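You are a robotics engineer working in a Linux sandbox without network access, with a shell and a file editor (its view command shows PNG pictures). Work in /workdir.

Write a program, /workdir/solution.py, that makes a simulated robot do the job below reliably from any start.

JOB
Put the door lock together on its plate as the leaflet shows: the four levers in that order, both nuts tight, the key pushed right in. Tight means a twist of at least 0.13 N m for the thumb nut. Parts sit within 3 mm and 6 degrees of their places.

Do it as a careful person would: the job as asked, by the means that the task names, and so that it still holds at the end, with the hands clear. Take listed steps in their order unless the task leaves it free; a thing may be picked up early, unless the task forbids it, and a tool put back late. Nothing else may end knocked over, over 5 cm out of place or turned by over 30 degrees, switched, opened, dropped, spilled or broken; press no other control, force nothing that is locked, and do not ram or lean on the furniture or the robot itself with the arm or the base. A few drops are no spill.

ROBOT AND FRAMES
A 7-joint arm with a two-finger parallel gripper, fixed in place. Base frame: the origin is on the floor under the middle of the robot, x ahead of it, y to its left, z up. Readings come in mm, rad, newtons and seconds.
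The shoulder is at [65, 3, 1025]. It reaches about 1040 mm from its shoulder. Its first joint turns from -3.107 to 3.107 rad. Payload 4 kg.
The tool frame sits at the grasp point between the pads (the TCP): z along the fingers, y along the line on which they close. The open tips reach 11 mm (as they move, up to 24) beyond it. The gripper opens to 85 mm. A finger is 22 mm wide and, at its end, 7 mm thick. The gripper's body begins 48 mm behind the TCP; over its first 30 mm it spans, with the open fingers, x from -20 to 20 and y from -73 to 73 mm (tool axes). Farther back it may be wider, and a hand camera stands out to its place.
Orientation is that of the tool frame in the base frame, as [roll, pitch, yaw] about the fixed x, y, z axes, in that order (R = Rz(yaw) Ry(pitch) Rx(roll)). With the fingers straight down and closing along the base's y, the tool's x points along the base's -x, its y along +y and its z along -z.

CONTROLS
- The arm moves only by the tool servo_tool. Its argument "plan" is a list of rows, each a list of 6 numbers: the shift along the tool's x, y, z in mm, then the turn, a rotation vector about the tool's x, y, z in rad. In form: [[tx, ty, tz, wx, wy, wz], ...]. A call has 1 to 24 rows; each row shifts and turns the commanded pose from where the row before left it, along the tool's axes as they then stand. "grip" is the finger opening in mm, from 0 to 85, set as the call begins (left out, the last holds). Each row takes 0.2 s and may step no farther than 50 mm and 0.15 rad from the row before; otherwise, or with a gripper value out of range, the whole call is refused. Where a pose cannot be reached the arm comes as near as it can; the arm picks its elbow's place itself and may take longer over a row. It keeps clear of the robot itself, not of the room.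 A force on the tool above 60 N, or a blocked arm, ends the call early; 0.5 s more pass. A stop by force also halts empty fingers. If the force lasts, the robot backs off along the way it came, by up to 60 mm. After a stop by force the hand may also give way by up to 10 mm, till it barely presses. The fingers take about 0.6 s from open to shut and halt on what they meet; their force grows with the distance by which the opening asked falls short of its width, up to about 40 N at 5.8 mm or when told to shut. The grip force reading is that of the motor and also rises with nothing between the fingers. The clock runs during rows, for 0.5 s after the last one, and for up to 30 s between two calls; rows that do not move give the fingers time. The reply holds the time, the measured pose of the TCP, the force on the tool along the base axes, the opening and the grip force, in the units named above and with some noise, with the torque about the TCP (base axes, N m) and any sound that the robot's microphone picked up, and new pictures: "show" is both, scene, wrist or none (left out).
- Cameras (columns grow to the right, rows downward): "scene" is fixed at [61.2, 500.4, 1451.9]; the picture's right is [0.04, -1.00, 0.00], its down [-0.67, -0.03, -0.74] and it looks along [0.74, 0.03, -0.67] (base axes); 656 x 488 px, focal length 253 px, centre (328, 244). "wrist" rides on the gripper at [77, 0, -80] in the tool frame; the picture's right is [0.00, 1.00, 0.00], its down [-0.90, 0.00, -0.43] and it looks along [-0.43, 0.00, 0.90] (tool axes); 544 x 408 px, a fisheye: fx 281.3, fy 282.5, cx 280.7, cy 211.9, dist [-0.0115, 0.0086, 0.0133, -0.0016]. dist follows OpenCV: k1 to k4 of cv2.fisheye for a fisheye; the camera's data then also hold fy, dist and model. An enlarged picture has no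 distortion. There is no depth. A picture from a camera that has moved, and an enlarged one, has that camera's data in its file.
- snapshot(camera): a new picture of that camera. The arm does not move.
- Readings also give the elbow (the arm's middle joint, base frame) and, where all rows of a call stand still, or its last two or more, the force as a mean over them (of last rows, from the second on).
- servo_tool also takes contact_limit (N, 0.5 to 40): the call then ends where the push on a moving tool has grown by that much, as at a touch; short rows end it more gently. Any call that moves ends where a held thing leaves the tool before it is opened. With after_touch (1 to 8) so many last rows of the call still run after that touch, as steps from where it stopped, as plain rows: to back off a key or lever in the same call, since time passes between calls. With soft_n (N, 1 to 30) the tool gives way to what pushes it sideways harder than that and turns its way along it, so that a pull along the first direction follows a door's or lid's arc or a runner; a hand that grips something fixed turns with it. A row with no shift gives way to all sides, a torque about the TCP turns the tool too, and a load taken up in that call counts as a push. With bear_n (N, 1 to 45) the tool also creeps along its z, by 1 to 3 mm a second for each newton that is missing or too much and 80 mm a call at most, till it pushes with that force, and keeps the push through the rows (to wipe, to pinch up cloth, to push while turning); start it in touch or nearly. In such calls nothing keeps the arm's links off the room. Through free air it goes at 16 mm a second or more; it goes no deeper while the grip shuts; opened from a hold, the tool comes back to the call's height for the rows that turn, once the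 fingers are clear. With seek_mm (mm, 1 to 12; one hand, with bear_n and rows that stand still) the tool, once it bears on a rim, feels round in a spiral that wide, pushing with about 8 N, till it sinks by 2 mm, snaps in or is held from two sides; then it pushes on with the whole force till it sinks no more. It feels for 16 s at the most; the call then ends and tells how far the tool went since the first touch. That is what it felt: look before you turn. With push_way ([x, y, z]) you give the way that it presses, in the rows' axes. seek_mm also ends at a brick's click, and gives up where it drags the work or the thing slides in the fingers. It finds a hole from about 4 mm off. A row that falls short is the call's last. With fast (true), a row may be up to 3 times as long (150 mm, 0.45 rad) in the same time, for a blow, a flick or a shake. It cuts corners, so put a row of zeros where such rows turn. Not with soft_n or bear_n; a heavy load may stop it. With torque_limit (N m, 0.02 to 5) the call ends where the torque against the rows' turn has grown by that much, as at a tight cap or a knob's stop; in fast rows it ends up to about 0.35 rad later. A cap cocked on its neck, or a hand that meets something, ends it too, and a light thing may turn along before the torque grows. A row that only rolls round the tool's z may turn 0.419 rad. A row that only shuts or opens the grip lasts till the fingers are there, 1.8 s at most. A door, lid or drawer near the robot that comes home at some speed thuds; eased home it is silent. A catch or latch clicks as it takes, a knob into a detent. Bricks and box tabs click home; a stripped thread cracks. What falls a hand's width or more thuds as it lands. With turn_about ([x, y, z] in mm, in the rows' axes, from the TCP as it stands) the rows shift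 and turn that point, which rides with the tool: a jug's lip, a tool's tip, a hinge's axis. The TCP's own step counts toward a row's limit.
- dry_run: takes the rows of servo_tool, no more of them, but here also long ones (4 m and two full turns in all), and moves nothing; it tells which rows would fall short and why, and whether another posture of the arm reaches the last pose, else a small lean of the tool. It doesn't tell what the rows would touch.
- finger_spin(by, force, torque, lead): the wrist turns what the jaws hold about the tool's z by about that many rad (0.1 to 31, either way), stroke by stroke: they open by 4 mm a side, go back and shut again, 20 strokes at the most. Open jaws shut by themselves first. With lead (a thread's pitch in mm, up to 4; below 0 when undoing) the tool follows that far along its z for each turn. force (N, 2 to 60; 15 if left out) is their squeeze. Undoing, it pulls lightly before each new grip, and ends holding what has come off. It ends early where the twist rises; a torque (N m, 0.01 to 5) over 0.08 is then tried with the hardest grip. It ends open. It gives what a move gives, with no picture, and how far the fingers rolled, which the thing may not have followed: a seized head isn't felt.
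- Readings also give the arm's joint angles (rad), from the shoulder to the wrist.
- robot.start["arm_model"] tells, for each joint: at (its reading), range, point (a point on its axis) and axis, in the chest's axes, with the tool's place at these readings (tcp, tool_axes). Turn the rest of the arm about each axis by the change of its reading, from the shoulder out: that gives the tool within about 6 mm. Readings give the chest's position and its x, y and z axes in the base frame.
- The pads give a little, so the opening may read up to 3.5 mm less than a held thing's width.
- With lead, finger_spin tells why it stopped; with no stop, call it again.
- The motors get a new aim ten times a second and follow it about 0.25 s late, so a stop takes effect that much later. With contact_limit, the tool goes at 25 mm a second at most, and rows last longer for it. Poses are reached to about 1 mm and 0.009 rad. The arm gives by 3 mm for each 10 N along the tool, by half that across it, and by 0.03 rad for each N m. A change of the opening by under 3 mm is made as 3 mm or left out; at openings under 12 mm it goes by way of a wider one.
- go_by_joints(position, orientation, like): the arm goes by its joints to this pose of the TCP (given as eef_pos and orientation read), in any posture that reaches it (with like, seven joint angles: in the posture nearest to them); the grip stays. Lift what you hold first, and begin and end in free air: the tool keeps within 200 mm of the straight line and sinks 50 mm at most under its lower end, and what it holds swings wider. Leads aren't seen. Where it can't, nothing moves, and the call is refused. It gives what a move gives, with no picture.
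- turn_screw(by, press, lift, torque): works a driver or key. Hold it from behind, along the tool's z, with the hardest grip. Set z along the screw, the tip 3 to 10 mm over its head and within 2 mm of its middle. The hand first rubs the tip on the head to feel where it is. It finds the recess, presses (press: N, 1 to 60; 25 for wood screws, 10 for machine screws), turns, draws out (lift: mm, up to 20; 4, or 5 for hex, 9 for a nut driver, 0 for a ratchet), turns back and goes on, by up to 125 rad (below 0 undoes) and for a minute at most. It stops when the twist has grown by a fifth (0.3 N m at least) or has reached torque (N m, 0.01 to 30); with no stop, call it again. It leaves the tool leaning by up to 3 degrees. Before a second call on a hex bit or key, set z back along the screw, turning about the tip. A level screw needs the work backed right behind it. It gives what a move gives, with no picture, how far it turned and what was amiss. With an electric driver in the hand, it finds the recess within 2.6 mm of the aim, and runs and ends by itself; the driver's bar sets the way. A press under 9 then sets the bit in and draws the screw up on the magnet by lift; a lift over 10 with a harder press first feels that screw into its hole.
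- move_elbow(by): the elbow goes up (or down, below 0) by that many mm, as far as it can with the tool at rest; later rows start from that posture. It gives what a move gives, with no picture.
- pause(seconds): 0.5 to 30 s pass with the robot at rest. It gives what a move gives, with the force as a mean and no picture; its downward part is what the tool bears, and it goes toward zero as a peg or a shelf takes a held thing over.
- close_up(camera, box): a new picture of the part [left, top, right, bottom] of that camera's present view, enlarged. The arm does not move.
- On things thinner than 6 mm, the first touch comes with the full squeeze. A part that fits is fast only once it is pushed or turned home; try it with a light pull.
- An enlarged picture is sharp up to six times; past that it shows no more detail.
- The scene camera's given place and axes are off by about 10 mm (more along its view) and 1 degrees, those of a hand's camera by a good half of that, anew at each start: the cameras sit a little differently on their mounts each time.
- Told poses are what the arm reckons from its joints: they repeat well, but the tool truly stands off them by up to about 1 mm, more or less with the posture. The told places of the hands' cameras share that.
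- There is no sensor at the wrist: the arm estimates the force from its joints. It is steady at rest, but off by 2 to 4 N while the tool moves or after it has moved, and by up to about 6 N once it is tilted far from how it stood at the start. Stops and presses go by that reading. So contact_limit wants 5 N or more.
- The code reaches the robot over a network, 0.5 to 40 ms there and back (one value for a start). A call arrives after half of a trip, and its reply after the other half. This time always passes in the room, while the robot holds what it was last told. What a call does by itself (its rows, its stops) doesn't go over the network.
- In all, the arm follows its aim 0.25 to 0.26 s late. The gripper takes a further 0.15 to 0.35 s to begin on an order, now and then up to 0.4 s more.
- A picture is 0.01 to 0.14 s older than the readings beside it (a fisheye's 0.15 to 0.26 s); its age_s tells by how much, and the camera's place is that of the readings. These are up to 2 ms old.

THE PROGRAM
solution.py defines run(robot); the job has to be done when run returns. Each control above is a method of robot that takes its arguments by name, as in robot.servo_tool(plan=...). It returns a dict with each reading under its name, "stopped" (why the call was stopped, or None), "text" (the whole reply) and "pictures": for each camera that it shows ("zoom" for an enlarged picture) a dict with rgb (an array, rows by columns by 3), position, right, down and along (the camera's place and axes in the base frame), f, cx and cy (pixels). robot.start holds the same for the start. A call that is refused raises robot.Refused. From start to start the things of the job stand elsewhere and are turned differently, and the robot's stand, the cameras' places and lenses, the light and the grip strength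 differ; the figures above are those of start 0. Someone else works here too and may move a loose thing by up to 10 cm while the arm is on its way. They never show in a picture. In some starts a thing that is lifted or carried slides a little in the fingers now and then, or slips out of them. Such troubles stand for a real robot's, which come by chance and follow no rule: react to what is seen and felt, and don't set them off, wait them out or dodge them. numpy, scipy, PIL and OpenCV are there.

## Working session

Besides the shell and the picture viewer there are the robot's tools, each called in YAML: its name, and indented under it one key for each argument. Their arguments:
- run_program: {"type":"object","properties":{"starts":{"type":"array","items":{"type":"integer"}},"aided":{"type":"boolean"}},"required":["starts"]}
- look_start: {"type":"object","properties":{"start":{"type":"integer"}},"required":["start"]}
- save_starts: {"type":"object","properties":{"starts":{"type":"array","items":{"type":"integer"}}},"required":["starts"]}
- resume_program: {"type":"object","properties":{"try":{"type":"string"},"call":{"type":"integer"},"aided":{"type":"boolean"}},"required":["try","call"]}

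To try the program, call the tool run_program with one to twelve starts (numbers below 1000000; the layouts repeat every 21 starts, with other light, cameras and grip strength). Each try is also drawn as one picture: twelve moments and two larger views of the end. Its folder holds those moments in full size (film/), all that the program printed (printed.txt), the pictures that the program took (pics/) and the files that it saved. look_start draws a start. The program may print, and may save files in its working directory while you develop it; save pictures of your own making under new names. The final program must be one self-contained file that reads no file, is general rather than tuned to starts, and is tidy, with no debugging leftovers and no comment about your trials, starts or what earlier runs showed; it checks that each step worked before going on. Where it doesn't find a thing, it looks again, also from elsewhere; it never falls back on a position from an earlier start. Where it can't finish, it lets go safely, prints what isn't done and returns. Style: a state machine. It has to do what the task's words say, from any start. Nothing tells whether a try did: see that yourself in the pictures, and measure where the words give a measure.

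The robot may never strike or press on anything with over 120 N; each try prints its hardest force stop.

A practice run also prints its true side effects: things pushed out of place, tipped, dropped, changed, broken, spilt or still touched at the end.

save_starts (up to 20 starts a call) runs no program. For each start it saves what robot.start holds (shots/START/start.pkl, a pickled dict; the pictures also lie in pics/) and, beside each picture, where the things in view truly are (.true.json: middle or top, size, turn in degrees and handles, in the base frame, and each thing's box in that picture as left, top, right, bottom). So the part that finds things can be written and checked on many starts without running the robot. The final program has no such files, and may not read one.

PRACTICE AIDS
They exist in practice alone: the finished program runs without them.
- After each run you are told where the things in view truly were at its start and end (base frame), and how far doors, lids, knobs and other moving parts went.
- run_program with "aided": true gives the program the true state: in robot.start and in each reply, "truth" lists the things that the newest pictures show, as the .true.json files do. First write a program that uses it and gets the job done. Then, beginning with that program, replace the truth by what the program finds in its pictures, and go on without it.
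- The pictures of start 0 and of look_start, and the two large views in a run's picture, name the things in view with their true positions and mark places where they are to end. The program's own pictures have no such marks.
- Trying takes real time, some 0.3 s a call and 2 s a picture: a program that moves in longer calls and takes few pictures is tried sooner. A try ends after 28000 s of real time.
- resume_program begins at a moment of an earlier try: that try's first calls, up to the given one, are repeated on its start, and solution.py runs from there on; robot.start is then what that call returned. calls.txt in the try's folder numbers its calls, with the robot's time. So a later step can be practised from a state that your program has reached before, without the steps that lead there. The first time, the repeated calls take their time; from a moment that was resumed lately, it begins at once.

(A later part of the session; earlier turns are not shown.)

```bash
cd /workdir && wc -l src/*.py dev/debug.py && cat src/a_geometry.py src/b_models.py
```

```text
   182 src/a_geometry.py
   212 src/b_models.py
   304 src/c_vision.py
   187 src/d_parts.py
   146 src/e_arm.py
   236 src/f_bench.py
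   550 src/g_job.py
    80 dev/debug.py
  1897 total
"""Assembles the lever door lock on its plate, as its leaflet shows.

The hand camera does the measuring.  The program finds the plate, calibrates the camera's mount on it and
then runs a state machine over the leaflet's steps: find the part, pick it up, measure it in the fingers,
line it up, put it in, check it.  Lengths are in mm and poses are 4 x 4 matrices in the base frame.
The lock's frame has its origin on top of the steel plate, x toward the bolt's head and y toward the pins.
"""
import collections
import contextlib
import enum
import itertools

import cv2
import numpy as np
from scipy.spatial.transform import Rotation

UP = np.array([0.0, 0.0, 1.0])


# ------------------------------------------------------------------------------------------ geometry

def shift(x=0.0, y=0.0, z=0.0):
    pose = np.eye(4)
    pose[:3, 3] = x, y, z
    return pose


def turn(axis, degrees):
    pose = np.eye(4)
    c, s = np.cos(np.radians(degrees)), np.sin(np.radians(degrees))
    i, j = {'x': (1, 2), 'y': (2, 0), 'z': (0, 1)}[axis]
    pose[i, i], pose[i, j], pose[j, i], pose[j, j] = c, -s, s, c
    return pose


def twist(steps):
    """Poses from rows of a shift and a rotation vector."""
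    steps = np.asarray(steps, float)
    poses = np.zeros(steps.shape[:-1] + (4, 4))
    poses[..., :3, :3] = Rotation.from_rotvec(steps[..., 3:]).as_matrix()
    poses[..., :3, 3] = steps[..., :3]
    poses[..., 3, 3] = 1
    return poses


def untwist(pose):
    return np.r_[pose[:3, 3], Rotation.from_matrix(pose[:3, :3]).as_rotvec()]


def inverse(pose):
    out = np.eye(4)
    out[:3, :3] = pose[:3, :3].T
    out[:3, 3] = -pose[:3, :3].T @ pose[:3, 3]
    return out


def carry(pose, points):
    return points @ np.swapaxes(pose[..., :3, :3], -1, -2) + (pose[:3, 3] if pose.ndim == 2 else pose[:, None, :3, 3])


def raised(pose, height):
    return shift(z=height) @ pose


def unit(vectors):
    return vectors / np.maximum(np.linalg.norm(vectors, axis=-1, keepdims=True), 1e-9)


def wrap(degrees):
    return (degrees + 180) % 360 - 180


def angle_between(a, b):
    return np.degrees(np.arccos(np.clip(unit(a) @ unit(b), -1, 1)))


def swing(a, b):
    """The shortest turn that takes direction a to direction b."""
    return twist(np.r_[0, 0, 0, unit(np.cross(a, b)) * np.radians(angle_between(a, b))])


def heading(pose):
    return np.degrees(np.arctan2(pose[1, 0], pose[0, 0]))


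DOWN = turn('x', 180)


def swivel(tool):
    """The heading that a tool would have if it were set upright."""
    return heading(swing(tool[:3, 2], -UP) @ tool)


def line(start, goal, step, way_round=0.0):
    """Tool poses on the straight way; of the turns that lead to the goal it makes the one nearest to way_round."""
    leans = [untwist(swing(-UP, pose[:3, 2])) for pose in (start, goal)]
    angle = way_round + wrap(swivel(goal) - swivel(start) - way_round)
    count = int(np.ceil(max(np.linalg.norm(goal[:3, 3] - start[:3, 3]) / step, 1,
                            (np.linalg.norm(leans[1] - leans[0]) + np.radians(abs(angle))) / 0.13)))
    return [shift(*(start[:3, 3] * (1 - t) + goal[:3, 3] * t)) @ twist(leans[0] * (1 - t) + leans[1] * t)
            @ turn('z', swivel(start) + angle * t) @ DOWN for t in np.arange(1, count + 1) / count]


class Boxes:
    """A set of oriented boxes."""

    def __init__(self, centres=(), halves=(), axes=()):
        self.centres = np.reshape(centres, (-1, 3)).astype(float)
        self.halves = np.reshape(halves, (-1, 3)).astype(float)
        self.axes = np.reshape(axes, (-1, 3, 3)).astype(float)

    @staticmethod
    def of(*spans):
        """From rows of x from, x to, y from, y to, z from, z to."""
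        spans = np.reshape(spans, (-1, 3, 2))
        return Boxes(spans.mean(2), np.abs(np.diff(spans, axis=2)) / 2, [np.eye(3)] * len(spans))

    @staticmethod
    def post(x, y, radius, bottom, top):
        """An upright cylinder, as an octagon."""
        slab = Boxes.of((-radius, radius, -0.41 * radius, 0.41 * radius, bottom, top))
        return sum((slab.at(shift(x, y) @ turn('z', a)) for a in (0, 45, 90, 135)), Boxes())

    def __add__(self, other):
        return Boxes(np.r_[self.centres, other.centres], np.r_[self.halves, other.halves], np.r_[self.axes, other.axes])

    def at(self, pose):
        return Boxes(carry(pose, self.centres), self.halves, pose[:3, :3] @ self.axes)

    def part(self, which):
        return Boxes(self.centres[which], self.halves[which], self.axes[which])

    def grown(self, by):
        return Boxes(self.centres, np.maximum(self.halves + by, 0.01), self.axes)

    def corners(self):
        signs = np.array(list(itertools.product((-1, 1), repeat=3)))
        return (self.centres[:, None] + (signs * self.halves[:, None]) @ self.axes.swapaxes(1, 2)).reshape(-1, 3)

    def gap(self, other, enough=25.0):
        """A lower bound of the distance to the other boxes; below zero where they overlap."""
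        if not len(self.centres) or not len(other.centres):
            return enough
        offset = np.einsum('ijk,jkl->ijl', self.centres[:, None] - other.centres, other.axes)
        rough = np.linalg.norm(np.maximum(np.abs(offset) - other.halves, 0), axis=2)
        i, j = np.nonzero(rough - np.linalg.norm(self.halves, axis=1)[:, None] < enough)
        if not len(i):
            return enough
        mine, theirs = self.axes[i].swapaxes(1, 2), other.axes[j].swapaxes(1, 2)
        ways = unit(np.concatenate([mine, theirs, np.cross(mine[:, :, None], theirs[:, None]).reshape(-1, 9, 3)], 1))
        gaps = (np.abs(ways @ (self.centres[i] - other.centres[j])[..., None])
                - np.abs(ways @ self.axes[i]) @ self.halves[i][..., None]
                - np.abs(ways @ other.axes[j]) @ other.halves[j][..., None])[..., 0]
        gaps[np.linalg.norm(ways, axis=2) < 0.5] = -np.inf
        return min(enough, gaps.max(1).min())

    @property
    def tops(self):
        return self.centres[:, 2] + (np.abs(self.axes[:, 2]) * self.halves).sum(1)

    def floors(self, points):
        """The top of the highest level box under each point."""
        offset = np.einsum('ijk,jkl->ijl', points[:, None] - self.centres, self.axes)
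        under = (np.abs(offset[..., :2]) < self.halves[:, :2]).all(2) & (self.tops < points[:, 2:] + 1)
        return np.where(under, self.tops, -1e6).max(1)

    def hide(self, eye, points):
        """Which points lie behind a box, seen from the eye."""
        rays = points - eye
        if not len(rays):
            return np.zeros(0, bool)
        middle, toward = rays.mean(0), self.centres - eye
        share = np.clip(toward @ middle / (middle @ middle), 0, 1)
        near = self.part(np.linalg.norm(toward - share[:, None] * middle, axis=1)
                         < np.linalg.norm(self.halves, axis=1) + np.linalg.norm(rays - middle, axis=1).max())
        start, way = (eye - near.centres)[:, None] @ near.axes, rays @ near.axes
        way[np.abs(way) < 1e-9] = 1e-9
        middles, spans = (-start / way).T, np.abs(near.halves[:, None] / way).T
        enter, leave = (middles - spans).max(0), (middles + spans).min(0)
        return ((enter < leave) & (enter < 1) & (leave > 0)).any(1)


# -------------------------------------------------------------------------------- shapes of the things

def arc(x, y, radius, start=0, stop=360):
    angles = np.radians(np.linspace(start, stop, max(3, int(abs(stop - start) / 15)) + 1))
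    return np.c_[x + radius * np.cos(angles), y + radius * np.sin(angles)]


def circle(x, y, radius):
    return arc(x, y, radius)[:-1]


def slot(left, right, radius):
    return np.r_[arc(right, 0, radius, -90, 90), arc(left, 0, radius, 90, 270)]


def rounded(left, right, half, radius):
    x, y = (right - radius, left + radius), half - radius
    return np.r_[arc(x[0], y, radius, 0, 90), arc(x[1], y, radius, 90, 180),
                 arc(x[1], -y, radius, 180, 270), arc(x[0], -y, radius, 270, 360)]


def along(outline, spacing):
    """Evenly spaced points of a closed outline, and its direction at each."""
    outline = np.asarray(outline, float)
    sides = np.roll(outline, -1, 0) - outline
    ends = np.r_[0, np.cumsum(np.linalg.norm(sides, axis=1))]
    count = max(12, int(ends[-1] / spacing))
    places = (np.arange(count) + 0.5) * ends[-1] / count
    i = np.searchsorted(ends, places) - 1
    return outline[i] + unit(sides[i]) * (places - ends[i])[:, None], unit(sides[i])


class Shape:
    """The edges of a thing, for finding its pose in pictures; boxes enclose it, and solid ones hide its far edges."""

    def __init__(self, boxes, solid=None):
        self.boxes, self.solid = boxes, boxes if solid is None else solid
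        self.points, self.tangents, self.faces, self.sides = (np.zeros((0, 3)) for _ in range(4))
        self.heights, self.bores, self.rods = np.zeros(0), np.zeros(0), []

    def rim(self, outline, z, other_z, hole=False, spacing=1.5, pose=np.eye(4), keep=None):
        """The edge at height z of a wall that follows a counter-clockwise outline and ends at other_z."""
        flat, way = along(outline, spacing)
        if keep:
            flat, way = flat[keep(*flat.T)], way[keep(*flat.T)]
        count, rotation = len(flat), pose[:3, :3].T
        side = np.c_[way[:, 1], -way[:, 0], np.zeros(count)] * (-1 if hole else 1)
        self.points = np.r_[self.points, carry(pose, np.c_[flat, np.full(count, z)])]
        self.tangents = np.r_[self.tangents, np.c_[way, np.zeros(count)] @ rotation]
        self.faces = np.r_[self.faces, np.tile(UP * np.sign(z - other_z), (count, 1)) @ rotation]
        self.sides = np.r_[self.sides, side @ rotation]
        self.heights = np.r_[self.heights, np.full(count, abs(z - other_z))]
        self.bores = np.r_[self.bores, np.full(count, np.ptp(flat, axis=0).min() if hole else 1e6)]
        return self

    def wall(self, outline, bottom, top, **options):
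        return self.rim(outline, top, bottom, **options).rim(outline, bottom, top, **options)

    def rod(self, x, y, radius, bottom, top, spacing=1.5):
        """An upright cylinder, whose outline depends on where it is seen from."""
        self.rods.append((np.array([x, y]), radius, np.arange(bottom + spacing / 2, top, spacing)))
        return self

    def edges(self, eye):
        """Points, directions and outward normals of the edges that show from the eye, and which are outlines."""
        view = unit(eye - self.points)
        face, side = (view * self.faces).sum(1), (view * self.sides).sum(1)
        through = (side > 0) & (self.heights * (1 - face ** 2) < self.bores * side * -face)
        outline = np.where(face > 0, side * self.heights < 0.1, through & (side * self.heights >= 0.1))
        crease = (face > 0.1) & (side * self.heights > 0.9)
        shown = outline | crease
        outward = np.where((face > 0)[:, None], self.sides, self.faces)
        out = [(self.points[shown], self.tangents[shown], outward[shown], outline[shown])]
        for centre, radius, heights in self.rods:
            toward = eye[:2] - centre
            if np.linalg.norm(toward) < max(2 * radius, 0.2 * abs(eye[2] - heights.mean())):
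                continue
            middle, spread = np.arctan2(toward[1], toward[0]), np.arccos(radius / np.linalg.norm(toward))
            for angle in (middle - spread, middle + spread):
                normals = np.tile([np.cos(angle), np.sin(angle), 0], (len(heights), 1))
                points = np.c_[centre + radius * normals[:, :2], heights]
                out.append((points, np.tile(UP, (len(heights), 1)), normals, np.ones(len(heights), bool)))
        return [np.concatenate(column) for column in zip(*out)]


BENCH = -23.0
BENCH_TOP = ((-261, 450), (-224, 131))
PINS = ((-34.0, 12.5, 3.0, 1.8), (14.0, 12.5, 2.5, 1.25))
STUDS = ((-44.0, -14.0), (44.0, -14.0))
BUSH = (0.0, -12.0)
PIN_TOP, STUD_TOP = 20.7, 34.3
KEY_BLOCK = (265.0, -85.0, -20.0)
BOW = shift(z=55)


def plate_shape():
    boxes = Boxes.of((-88, 88, -50.5, 50.5, BENCH, -2.5), (-70, 58, -34, 34, -2.5, 0)) + Boxes.post(*BUSH, 6.2, 0, 5.3)
    shape = Shape(boxes).wall([(-69.9, -33.7), (57.8, -33.7), (57.8, 33.7), (-69.9, 33.7)], -2.5, 0, spacing=2.5)
    shape.rim(circle(*BUSH, 6.15), 5.3, 0).rim(circle(*BUSH, 3.8), 5.3, 0, hole=True)
    for x, y, radius, tip, top in [pin + (PIN_TOP,) for pin in PINS] + [stud + (3, 1.95, STUD_TOP) for stud in STUDS]:
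        shape.rim(circle(x, y, tip), top, top - 30).rod(x, y, radius, 2, top - 3, 3)
        shape.boxes = shape.solid = shape.boxes + Boxes.of((x - radius, x + radius, y - radius, y + radius, 0, top))
    for x, y in itertools.product((-80, 80), (-42, 42)):
        shape.rim(circle(x, y, 3), -1.9, -2.5)
    return shape


def lever_outlines(belly, gate):
    outer = [(-10, 4), (-10, -4), (-5, -10.5), (20, -10.5), (28, -10.5 - belly), (40, -10.5 - belly), (48, -10.5),
             (65, -10.5), (65, 10.5), (-5, 10.5)]
    return [np.array(outer), circle(0, 0, 3.7), slot(gate, gate + 10, 3.5)]


def lever_shape(belly, gate):
    outer, hole, gate = lever_outlines(belly, gate)
    shape = Shape(Boxes.of((-5, 65, -10.5, 10.5, 0, 3), (-10, -5, -6, 6, 0, 3), (25, 43, -10.5 - belly, -10.5, 0, 3)), Boxes())
    return shape.wall(outer, 0, 3).wall(hole, 0, 3, hole=True, spacing=1).wall(gate, 0, 3, hole=True, spacing=1)


def bolt_shape():
    boxes = Boxes.of((-12.8, 72, -10.4, 10.4, 0, 4), (72, 108.4, -10.4, 10.4, 0, 13))
    shape, outer = Shape(boxes, boxes.part([1])), rounded(-12.8, 108.4, 10.3, 1.5)
    shape.rim(outer, 0, 4).rim(outer, 3.9, 0, keep=lambda x, y: x < 71).rim(rounded(72.3, 107.8, 10.1, 1.5), 12.6, 4)
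    for outline in (slot(-3, 3, 3.7), slot(45, 51, 3.3)):
        shape.wall(outline, 0, 3.9, hole=True, spacing=1)
    return shape


def cover_shape():
    shape = Shape(Boxes.of((-57, 57, -29, 29, 0, 25)))
    shape.rim(rounded(-57, 57, 29, 3), 25, 0, spacing=2.5)
    shape.rim(rounded(-57, 57, 29, 1), 0, 25, spacing=2.5, keep=lambda x, y: (x < 55) | (y < 0))
    keyhole = np.r_[arc(*BUSH, 4.2, -57, 237), arc(0, -20.7, 2.3, 180, 360)]
    for outline in [circle(*stud, 3.6) for stud in STUDS] + [keyhole]:
        shape.rim(outline, 25, 24.9, hole=True, spacing=0.7)
    for trim in (-0.45, 0.45):
        shape.rim(rounded(-54 - trim, 54 + trim, 26 + trim, 3 + trim), 25.3, 25.25, spacing=4)
    return shape


def sleeve_shape():
    shape = Shape(Boxes.post(0, 0, 7, 0, 22)).wall(circle(0, 0, 6.9), 0, 22, spacing=1).rod(0, 0, 6.9, 0, 22, 1)
    return shape.wall(circle(0, 0, 3.4), 0, 22, hole=True, spacing=0.7)


def nut_shape():
    body = Boxes.post(0, 0, 9.55, 0, 13.5)
    shape = Shape(body + Boxes.of((-3, 3, -3, 3, 13.5, 16)), body)
    shape.rim(circle(0, 0, 3.2), 0, 0.05, hole=True, spacing=0.6).rim(circle(0, 0, 8.7), 0, 0.05, spacing=1.5)
    return shape.rim(circle(0, 0, 9.55), 1, 2, spacing=1).rim(circle(0, 0, 9.55), 13.1, 1, spacing=1).rod(0, 0, 9.45, 1, 13.1, 1)


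def key_shape():
    bow, side, end = BOW @ turn('x', 90), turn('z', 90) @ turn('x', 90), turn('x', 90)
    boxes = Boxes.of((-13, 13, -1.7, 1.7, 48, 62), (-9, 9, -1.7, 1.7, 43, 67), (-3.3, 3.3, -3.3, 3.3, 0, 43), (-1.5, 1.5, -10, 0, 7, 17.5),
                     (-4.5, 4.5, -4.5, 4.5, 40, 43))
    solid = Boxes.of((-9, 9, -2.2, 2.2, 44, 53), (-2, 2, -10.4, 0, 6.6, 17.9)) + Boxes.post(0, 0, 5.3, 39.5, 43.5) + Boxes.post(0, 0, 3.7, 1, 40)
    shape = Shape(boxes, solid).wall(rounded(-13, 13, 12, 10), -1.6, 1.6, pose=bow, spacing=1, keep=lambda x, y: y > -11.5)
    shape.wall(circle(0, 3, 4.2), -1.6, 1.6, pose=bow, hole=True, spacing=1)
    shape.wall([(-9.9, 7), (-3.4, 7), (-3.4, 17.5), (-9.9, 17.5)], -1.5, 1.5, pose=side, spacing=0.7, keep=lambda x, y: abs(x + 6.7) < 3.1)
    shape.rim([(-1.5, 7), (1.5, 7), (1.5, 17.5), (-1.5, 17.5)], 9.9, 3.4, pose=end, spacing=0.5)
    return shape.wall(circle(0, 0, 5), 40, 43, spacing=1).rim(circle(0, 0, 2.2), 0, 5, spacing=0.7).rod(0, 0, 3.35, 2, 39, 1)


def furniture():
    """What stands round the plate, in the lock's frame: bench, sill, leaflets, racks, key block and dresser."""
    rails = [(x - 4, x + 4, -139, 90, BENCH, BENCH + 8) for x in (-205, -155)]
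    rails += [(x - 4, x + 4, -149, -108, BENCH, BENCH + 8) for x in (-33, 39)]
    floors = [(-209, -151, -139, 90, BENCH, BENCH + 1.5), (-37, 43, -149, -108, BENCH, BENCH + 1.5)]
    fixed = [(-900, 1200, -228, 140, BENCH - 40, BENCH - 0.7), (-280, 1200, 134, 400, BENCH, 87), (-280, 1200, 118, 400, 68, 87)]
    others = [(243, 287, -108, -64, BENCH, BENCH + 30), (325, 700, -79, 79, BENCH, BENCH + 90)]
    leaflets = Boxes.of((-220, 900, 0, 60, 0, 330)).at(shift(0, 122, 87) @ turn('x', -24))
    return Boxes.of(*rails, *floors, *fixed, *others) + leaflets


def finger_reach(opening):
    """How far the fingertips stand beyond the TCP."""
    return np.sqrt(57.1 ** 2 - (opening / 2 - 6.2) ** 2) - 33.1


def fingers(opening, least=None):
    """The fingers at this opening, or all the room that they sweep down to the least opening."""
    least = opening if least is None else least
    inner, outer, tip, root = least / 2, opening / 2, finger_reach(least), finger_reach(opening)
    one = Boxes.of((-11, 11, inner, outer + 7, root - 38, tip), (-8, 8, outer + 7, outer + 13, root - 42, tip - 7),
                   (-19.5, 19.5, inner, outer + 31, root - 58, tip - 39),
                   (-20, 20, 6 + inner / 2, 54 + outer / 2, -62, root - 58), (-20, 20, 0, 66 + outer / 4, -97, -62))
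    return one + one.at(turn('z', 180))


def padded_hand(opening, least, sideways, ahead=0.0):
    """The hand with some air round it: a little at the fingertips and more farther back."""
    both = fingers(opening, least)
    return (both.part([0, 1, 5, 6]).grown((sideways, sideways, ahead)) + both.part([2, 3, 4, 7, 8, 9]).grown(3)
            + WRIST.grown(4 + 2 * sideways))


def slack(width):
    """The opening that lets go of a thing of this width."""
    return min(85, max(width + 8, 15))


def open_hand(width, sideways, ahead):
    return padded_hand(slack(width), width, sideways, ahead)


WRIST = (Boxes.of((-19, 19, -25, 25, -65, -51), (-57, -30, -18, 18, -125, -87), (38, 101, -13, 13, -128, -86),
                  (38, 82, -50, 50, -177, -142), (-48, 48, -60, 60, -360, -255)) + Boxes.post(0, 0, 39, -260, -103))
SHUT_HAND = padded_hand(0, 0, 0.5, -1.5)
PLATE = plate_shape()
```

```bash
cd /workdir && cat src/c_vision.py
```

```text
# -------------------------------------------------------------------------------------------- seeing

class Picture:
    """A picture of the hand camera, with the tool's pose and the fingers' opening at that moment."""

    def __init__(self, data, tool, opening, mount):
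        self.data, self.tool, self.opening, self.mount = data, tool, opening, mount
        self.rgb = np.ascontiguousarray(data['rgb'])
        self.size = np.array(self.rgb.shape[1::-1])
        self.image = cv2.GaussianBlur(np.sqrt(self.rgb.astype(np.float32) * 255), (0, 0), 0.8)
        self.hand = (fingers(opening).grown(0.8) + WRIST.part(slice(0, 1))).at(tool)

    @property
    def camera(self):
        return self.tool @ self.mount

    def project(self, points, camera=None):
        """Pixels of points in the base frame."""
        camera = self.camera if camera is None else camera
        local = (points - camera[:3, 3]) @ camera[:3, :3]
        data = self.data
        if data.get('model') == 'fisheye':
            radius = np.maximum(np.hypot(local[..., 0], local[..., 1]), 1e-9)
            angle = np.minimum(np.arctan2(radius, local[..., 2]), 1.6)
            scale = angle * np.polyval(np.r_[np.array(data['dist'])[::-1], 1], angle ** 2) / radius
        else:
            scale = 1 / np.maximum(local[..., 2], 1.0)
        return local[..., :2] * scale[..., None] * (data['f'], data.get('fy', data['f'])) + (data['cx'], data['cy'])

    def inside(self, pixels, border=3):
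        within = ((pixels > border) & (pixels < self.size - 1 - border)).all(-1)
        if self.data.get('model') == 'fisheye':
            within &= np.linalg.norm(pixels - (self.data['cx'], self.data['cy']), axis=-1) < 1.05 * self.data['f']
        return within

    def shows(self, points, blockers=Boxes()):
        return self.inside(self.project(points)) & ~(self.hand + blockers).hide(self.camera[:3, 3], points)

    def pixels_per_mm(self, point):
        return self.data['f'] / np.linalg.norm(point - self.camera[:3, 3])

    def edges_of(self, shape, pose, blockers):
        """The shape's edges that should show here, in the shape's own frame."""
        eye = carry(inverse(pose), self.camera[:3, 3])
        points, tangents, outward, outline = shape.edges(eye)
        shown = self.shows(carry(pose, points), blockers) & ~shape.solid.grown(-0.7).hide(eye, points + 0.5 * outward)
        return points[shown], tangents[shown], outward[shown], outline[shown]

    def normals(self, points, tangents):
        pixels = self.project(points)
        way = unit(self.project(points + 0.1 * tangents) - pixels)
        return pixels, np.stack([-way[..., 1], way[..., 0]], -1)

    def nearest_edges(self, pixels, normals, span):
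        """How far along each normal the clearest edge lies, and whether there is one."""
        steps = np.arange(-span - 1, span + 1.01, 0.5)
        profile = sample(self.image, pixels[:, None] + steps[:, None] * normals[:, None])
        slope = np.linalg.norm(profile[:, 2:] - profile[:, :-2], axis=2)
        peaks = (slope[:, 1:-1] >= slope[:, :-2]) & (slope[:, 1:-1] >= slope[:, 2:])
        best = (peaks * np.sqrt(slope[:, 1:-1]) * (1 - 0.6 * (steps[2:-2] / (span + 1)) ** 2)).argmax(1)
        rows = np.arange(len(pixels))
        before, peak, after = (slope[rows, best + k] for k in range(3))
        offset = steps[best + 2] + 0.25 * np.clip((before - after) / np.minimum(before - 2 * peak + after, -1e-6), -2, 2)
        return offset, peaks[rows, best] & (peak > 3.0)

    def tint_of(self, shape, pose, blockers):
        """The colour that shows just inside the shape's outline."""
        points, _, outward, outline = self.edges_of(shape, pose, blockers)
        pixels = self.project(carry(pose, points[outline] - 1.3 * outward[outline]))
        return np.median(tint(sample(self.rgb, pixels[None])[0]), 0) if outline.any() else np.full(3, np.inf)

    def edge_maps(self, zoom):
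        """How clearly an edge across each of eight directions shows near each pixel of a smaller copy."""
        image = cv2.resize(self.image, None, fx=zoom, fy=zoom, interpolation=cv2.INTER_AREA)
        dx, dy = cv2.Sobel(image, -1, 1, 0, scale=0.125), cv2.Sobel(image, -1, 0, 1, scale=0.125)
        xx, xy, yy = (dx * dx).sum(2), (dx * dy).sum(2), (dy * dy).sum(2)
        maps = []
        for angle in np.arange(8) * np.pi / 8:
            c, s = np.cos(angle), np.sin(angle)
            power = np.maximum(c * c * xx + 2 * c * s * xy + s * s * yy, 0).astype(np.float32)
            clear = power / (power + 16) * (power / (xx + yy + 1e-6)) ** 3
            maps.append(cv2.GaussianBlur(cv2.dilate(clear, np.ones((2, 2), np.uint8)), (0, 0), 0.8))
        return np.array(maps)

    def search(self, shape, poses, radius, blockers=Boxes()):
        """Slides each pose over its level plane to where the picture's edges suit it best; gives (score, pose) for each."""
        zoom = min(1.0, 1.3 / self.pixels_per_mm(poses[0][:3, 3]))
        reach = int(np.ceil(radius * 1.3))
        maps = np.pad(self.edge_maps(zoom), ((0, 0), (reach, reach + 1), (reach, reach + 1)))
        windows = np.lib.stride_tricks.sliding_window_view(maps, (2 * reach + 1,) * 2, axis=(1, 2))
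        found = []
        for pose in poses:
            points, tangents, _, outline = self.edges_of(shape, pose, blockers)
            if outline.sum() < 12:
                found.append((0.0, pose))
                continue
            pixels, normals = self.normals(carry(pose, points[outline]), tangents[outline] @ pose[:3, :3].T)
            way = np.round(np.arctan2(normals[:, 1], normals[:, 0]) * 8 / np.pi).astype(int) % 8
            columns, rows = np.round((pixels + 0.5) * zoom).astype(int).T
            scores = windows[way, rows, columns].mean(0)
            best = np.array(np.unravel_index(scores.argmax(), scores.shape))[::-1] - reach
            middle = carry(pose, points.mean(0))
            slopes = (self.project(middle + np.eye(3)[:2]) - self.project(middle)) * zoom
            found.append((float(scores.max()), shift(*np.linalg.solve(slopes.T, best)) @ pose))
        return found


def best_of(scored):
    return max(scored, key=lambda item: item[0])


def sample(image, pixels):
    pixels = pixels.astype(np.float32)
    return cv2.remap(image, pixels[..., 0], pixels[..., 1], cv2.INTER_LINEAR, borderMode=cv2.BORDER_REPLICATE)


def fit_edges(shape, pictures, poses_at, prior, spans, blockers=Boxes(), start=None):
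    """Moves a shape until its edges lie on those of the pictures.

    poses_at(x) gives the shape's pose for each picture and the camera's mount, for unknowns x that are expected
    within prior of zero.  Returns x and the share of the shape's outline that was found in place, with a little
    more for its inner edges.
    """
    x, share = np.zeros(len(prior)) if start is None else start, 0.0
    for span in spans:
        poses, mount = poses_at(x)
        matches, weight, outlines = [], [], []
        for index, (picture, pose) in enumerate(zip(pictures, poses)):
            picture.mount = mount
            points, tangents, _, outline = picture.edges_of(shape, pose, blockers)
            if len(points):
                scale = picture.pixels_per_mm(pose[:3, 3])
                pixels, normals = picture.normals(carry(pose, points), tangents @ pose[:3, :3].T)
                offset, found = picture.nearest_edges(pixels, normals, max(1.5, span * scale))
                matches.append((index, points, pixels + offset[:, None] * normals, normals / scale))
                weight.extend(found * np.where(outline, 1.0, 0.5))
                outlines.extend(outline)
        if sum(outlines) < 20:
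            return x, 0.0

        def misses(x):
            poses, mount = poses_at(x)
            return np.concatenate([((pictures[i].project(carry(poses[i], points), pictures[i].tool @ mount) - targets)
                                    * normals).sum(1) for i, points, targets, normals in matches])

        weight, miss, step = np.array(weight), misses(x), np.zeros(len(x))
        slopes = np.stack([(misses(x + nudge) - miss) / 1e-3 for nudge in np.diag(prior * 1e-3)], 1)
        for _ in range(6):
            trust = weight / (1 + ((miss + slopes @ step) / max(0.12, span / 4)) ** 2) / 0.6 ** 2
            step = -np.linalg.solve(slopes.T @ (slopes * trust[:, None]) + np.eye(len(x)),
                                    slopes.T @ (miss * trust) + x / prior)
        x = x + step * prior
        placed, outlines = (np.abs(miss + slopes @ step) < max(0.3, span / 2)) & (weight > 0), np.array(outlines)
        share = placed[outlines].mean() + 0.15 * placed[~outlines].sum() / max((~outlines).sum(), 15)
    return x, share


def fit_pose(shape, pictures, pose, prior, spans=(2.5, 2.0, 1.5, 1.0, 0.6, 0.5), blockers=Boxes(), pivot=None, start=None):
    """The shape's pose near the given one, and how well it fits.

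    prior holds the expected errors in mm and degrees, in the pivot's axes or else in the shape's own.  As the arm's
    told pose is a little off in each posture, every further picture may be shifted slightly against the first.
    """
    mount, pivot = pictures[0].mount, pose @ shift(*shape.points.mean(0)) if pivot is None else pivot
    prior = np.r_[prior[:3], np.radians(prior[3:]), np.full(3 * len(pictures) - 3, 0.4)]

    def poses_at(x):
        first = pivot @ twist(x[:6]) @ inverse(pivot) @ pose
        return [first] + [shift(*offset) @ first for offset in x[6:].reshape(-1, 3)], mount

    x, share = fit_edges(shape, pictures, poses_at, prior, spans, blockers, start)
    return poses_at(x)[0][0], share


def fit_held(shape, picture, pose, pinch, blockers):
    """The pose of a part that may have sunk in the fingers or swung about the pinch, as (share, pose)."""
    def doubt(slide):
        return np.abs(slide) @ (0.03, 0.02, 0.01, 0, 0.2, 0)

    slides = [np.r_[0, aside, sink, 0, np.radians(angle), 0] for aside, sink, angle in
              itertools.product((0, 3, -3), (0, 3, -3, 6, 9, 12), (0, 5, -5, 10, -10, 16, -16, 23, -23, 31, -31, 40, -40))]
    best = 0.0, pose
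    for slide in sorted(slides, key=doubt):
        if best[0] > 1.08 - doubt(slide):
            break
        fit, share = fit_pose(shape, [picture], pose, (2.5, 1, 5, 1, 15, 1), blockers=blockers, pivot=pinch, start=slide)
        best = best_of([best, (share - doubt(untwist(inverse(pinch) @ fit @ inverse(pose) @ pinch)), fit)])
    return best


class TopView:
    """A picture laid flat on a level plane: frame is the plane's pose, area its x and y ranges."""

    def __init__(self, picture, frame, area, scale, blockers=Boxes()):
        self.frame, self.area, self.scale, self.eye = frame, area, scale, picture.camera[:3, 3]
        x, y = np.meshgrid(np.arange(area[0], area[1], 1 / scale), np.arange(area[2], area[3], 1 / scale))
        points = carry(frame, np.stack([x, y, 0 * x], -1))
        self.rgb = sample(picture.rgb, picture.project(points)).astype(np.float32)
        sparse = points[::4, ::4]
        shown = picture.shows(sparse.reshape(-1, 3), blockers + picture.hand.grown(1.5)).reshape(sparse.shape[:2])
        self.valid = np.repeat(np.repeat(shown, 4, 0), 4, 1)[:x.shape[0], :x.shape[1]].astype(np.float32)

    def stamp(self, outlines, degrees, size, grow=0.0):
        """A mask of the first outline less the others, turned about its origin."""
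        masks = []
        for outline in outlines:
            points = np.asarray(outline) @ turn('z', degrees)[:2, :2].T * self.scale + size
            masks.append(cv2.fillPoly(np.zeros((2 * size + 1,) * 2, np.uint8), [np.round(points * 16).astype(np.int32)], 1, shift=4))
        mask = masks[0] * (sum(masks[1:]) == 0)
        disc = cv2.getStructuringElement(cv2.MORPH_ELLIPSE, (2 * int(round(abs(grow) * self.scale)) + 1,) * 2)
        return (cv2.dilate if grow > 0 else cv2.erode)(mask.astype(np.uint8), disc).astype(np.float32)

    def mean_under(self, values, mask):
        """The mean of the values under the mask at each place, and the share of the mask that is in view."""
        seen = cv2.filter2D(self.valid, -1, mask, borderType=cv2.BORDER_CONSTANT)
        total = cv2.filter2D(values * self.valid, -1, mask, borderType=cv2.BORDER_CONSTANT)
        return total / np.maximum(seen, 1), seen / mask.sum()

    def peaks(self, scores, angles, least, apart, most):
        """The best places of a score map, as (score, pose)."""
        found, scores = [], scores.copy()
        while len(found) < most and scores.max() > least:
            row, column = np.unravel_index(scores.argmax(), scores.shape)
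            place = shift(self.area[0] + column / self.scale, self.area[2] + row / self.scale)
            found.append((float(scores[row, column]), self.frame @ place @ turn('z', angles[row, column])))
            cv2.circle(scores, (int(column), int(row)), int(apart * self.scale), -1, -1)
        return found


def plate_candidates(picture, height):
    """Places where a grey rectangle of the plate's size lies within a wooden frame, the likeliest first."""
    view = TopView(picture, shift(z=height), (-500, 950, -950, 950), 0.4)
    grey = np.clip(np.log((view.rgb[..., 2] + 4) / (view.rgb[..., 0] + 4)), -1, 0.4)
    steel, board = [rounded(-64, 64, 34, 1)], [rounded(-82, 82, 50, 1), rounded(-67, 67, 37, 1)]
    scores, angles = np.full(grey.shape, -1, np.float32), np.zeros(grey.shape)
    for degrees in range(0, 180, 6):
        score, seen = 0, 1
        for sign, mask in ((1, view.stamp(steel, degrees, 42, -3)), (-1, view.stamp(board, degrees, 42))):
            mean, share = view.mean_under(grey, mask)
            score = score + sign * mean - np.sqrt(np.maximum(view.mean_under(grey ** 2, mask)[0] - mean ** 2, 0))
            seen = np.minimum(seen, share)
        better = (score > scores) & (seen > 0.6)
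        scores[better], angles[better] = score[better], degrees
    return view.peaks(scores, angles, 0.15, 80, 3)


def tint(rgb):
    """Red against green, blue against green, and brightness, as logarithms."""
    red, green, blue = np.moveaxis(np.log(rgb + 4.0), -1, 0)
    return np.stack([red - green, blue - green, green], -1)


class BenchView(TopView):
    """The bench from above, at the level of what lies on it, with the tint of its wood."""

    def __init__(self, picture, lock):
        level, eye = 12, carry(inverse(lock), picture.camera[:3, 3])
        bench = eye[:2, None] + (np.array(BENCH_TOP) - eye[:2, None]) * (1 - level / (eye[2] - BENCH))
        super().__init__(picture, raised(lock, BENCH + level), bench.ravel(), 0.5)
        self.tints = tint(self.rgb)
        self.wood = np.median(self.tints[self.valid > 0], 0) if self.valid.any() else np.zeros(3)

    def candidates(self, kind, least, most):
        """Places that have a kind's colour in the kind's outline, as (score, pose)."""
        likeness = (self.valid / (1 + kind.mismatch(self.tints - self.wood) ** 4)).astype(np.float32)
        scores, angles = np.zeros(likeness.shape, np.float32), np.zeros(likeness.shape)
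        size = int((np.abs(kind.outline).max() + 22) * self.scale)
        for degrees in [0] if kind.is_round else range(0, 180, 10):
            inner = self.stamp([kind.outline], degrees, size, -2)
            outer = self.stamp([kind.outline], degrees, size, 14) - self.stamp([kind.outline], degrees, size, 6)
            score = cv2.filter2D(likeness, -1, inner / inner.sum() - outer / outer.sum(), borderType=cv2.BORDER_CONSTANT)
            angles[score > scores] = degrees
            scores = np.maximum(score, scores)
        return self.peaks(scores, angles, least, np.abs(kind.outline).max() + 10, most)


def locate(kind, pictures, guesses, radius, blockers, prior):
    """The pose near one of the guesses that suits the pictures best, as (share, pose).

    Of two poses that fit equally well it takes the one that accounts for more edges, and rather the upright one.
    """
    blockers = blockers.part(np.linalg.norm(blockers.centres - guesses[0][:3, 3], axis=1) < 250)
    searches = [picture.search(kind.shape, guesses, radius, blockers) for picture in pictures]
    fits, tried = [], []
    for found in sorted(zip(*searches), key=lambda found: -sum(score for score, _ in found)):
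        pose = found[0][1]
        if any(np.linalg.norm(untwist(inverse(other) @ pose)[3:]) < 0.14 for other in tried):
            continue
        tried.append(pose)
        middle = carry(pose, kind.middle)
        normal, target = 1e-3 * np.eye(3), 1e-3 * middle
        for picture, (_, seen) in zip(pictures, found):
            ray = unit(carry(seen, kind.middle) - picture.camera[:3, 3])
            across = np.eye(3) - np.outer(ray, ray)
            normal, target = normal + across, target + across @ picture.camera[:3, 3]
        pose = shift(*(np.linalg.solve(normal, target) - middle)) @ pose
        pose, share = fit_pose(kind.shape, pictures, pose, prior, blockers=blockers)
        count = sum(picture.edges_of(kind.shape, pose, blockers)[3].sum() for picture in pictures)
        fits.append((share + 0.35 * np.log(count + 1) + 0.02 * pose[2, 2], share, pose))
        if len(tried) > max(5, np.sqrt(len(guesses)) / 2.5):
            break
    return best_of(fits)[1:]
```

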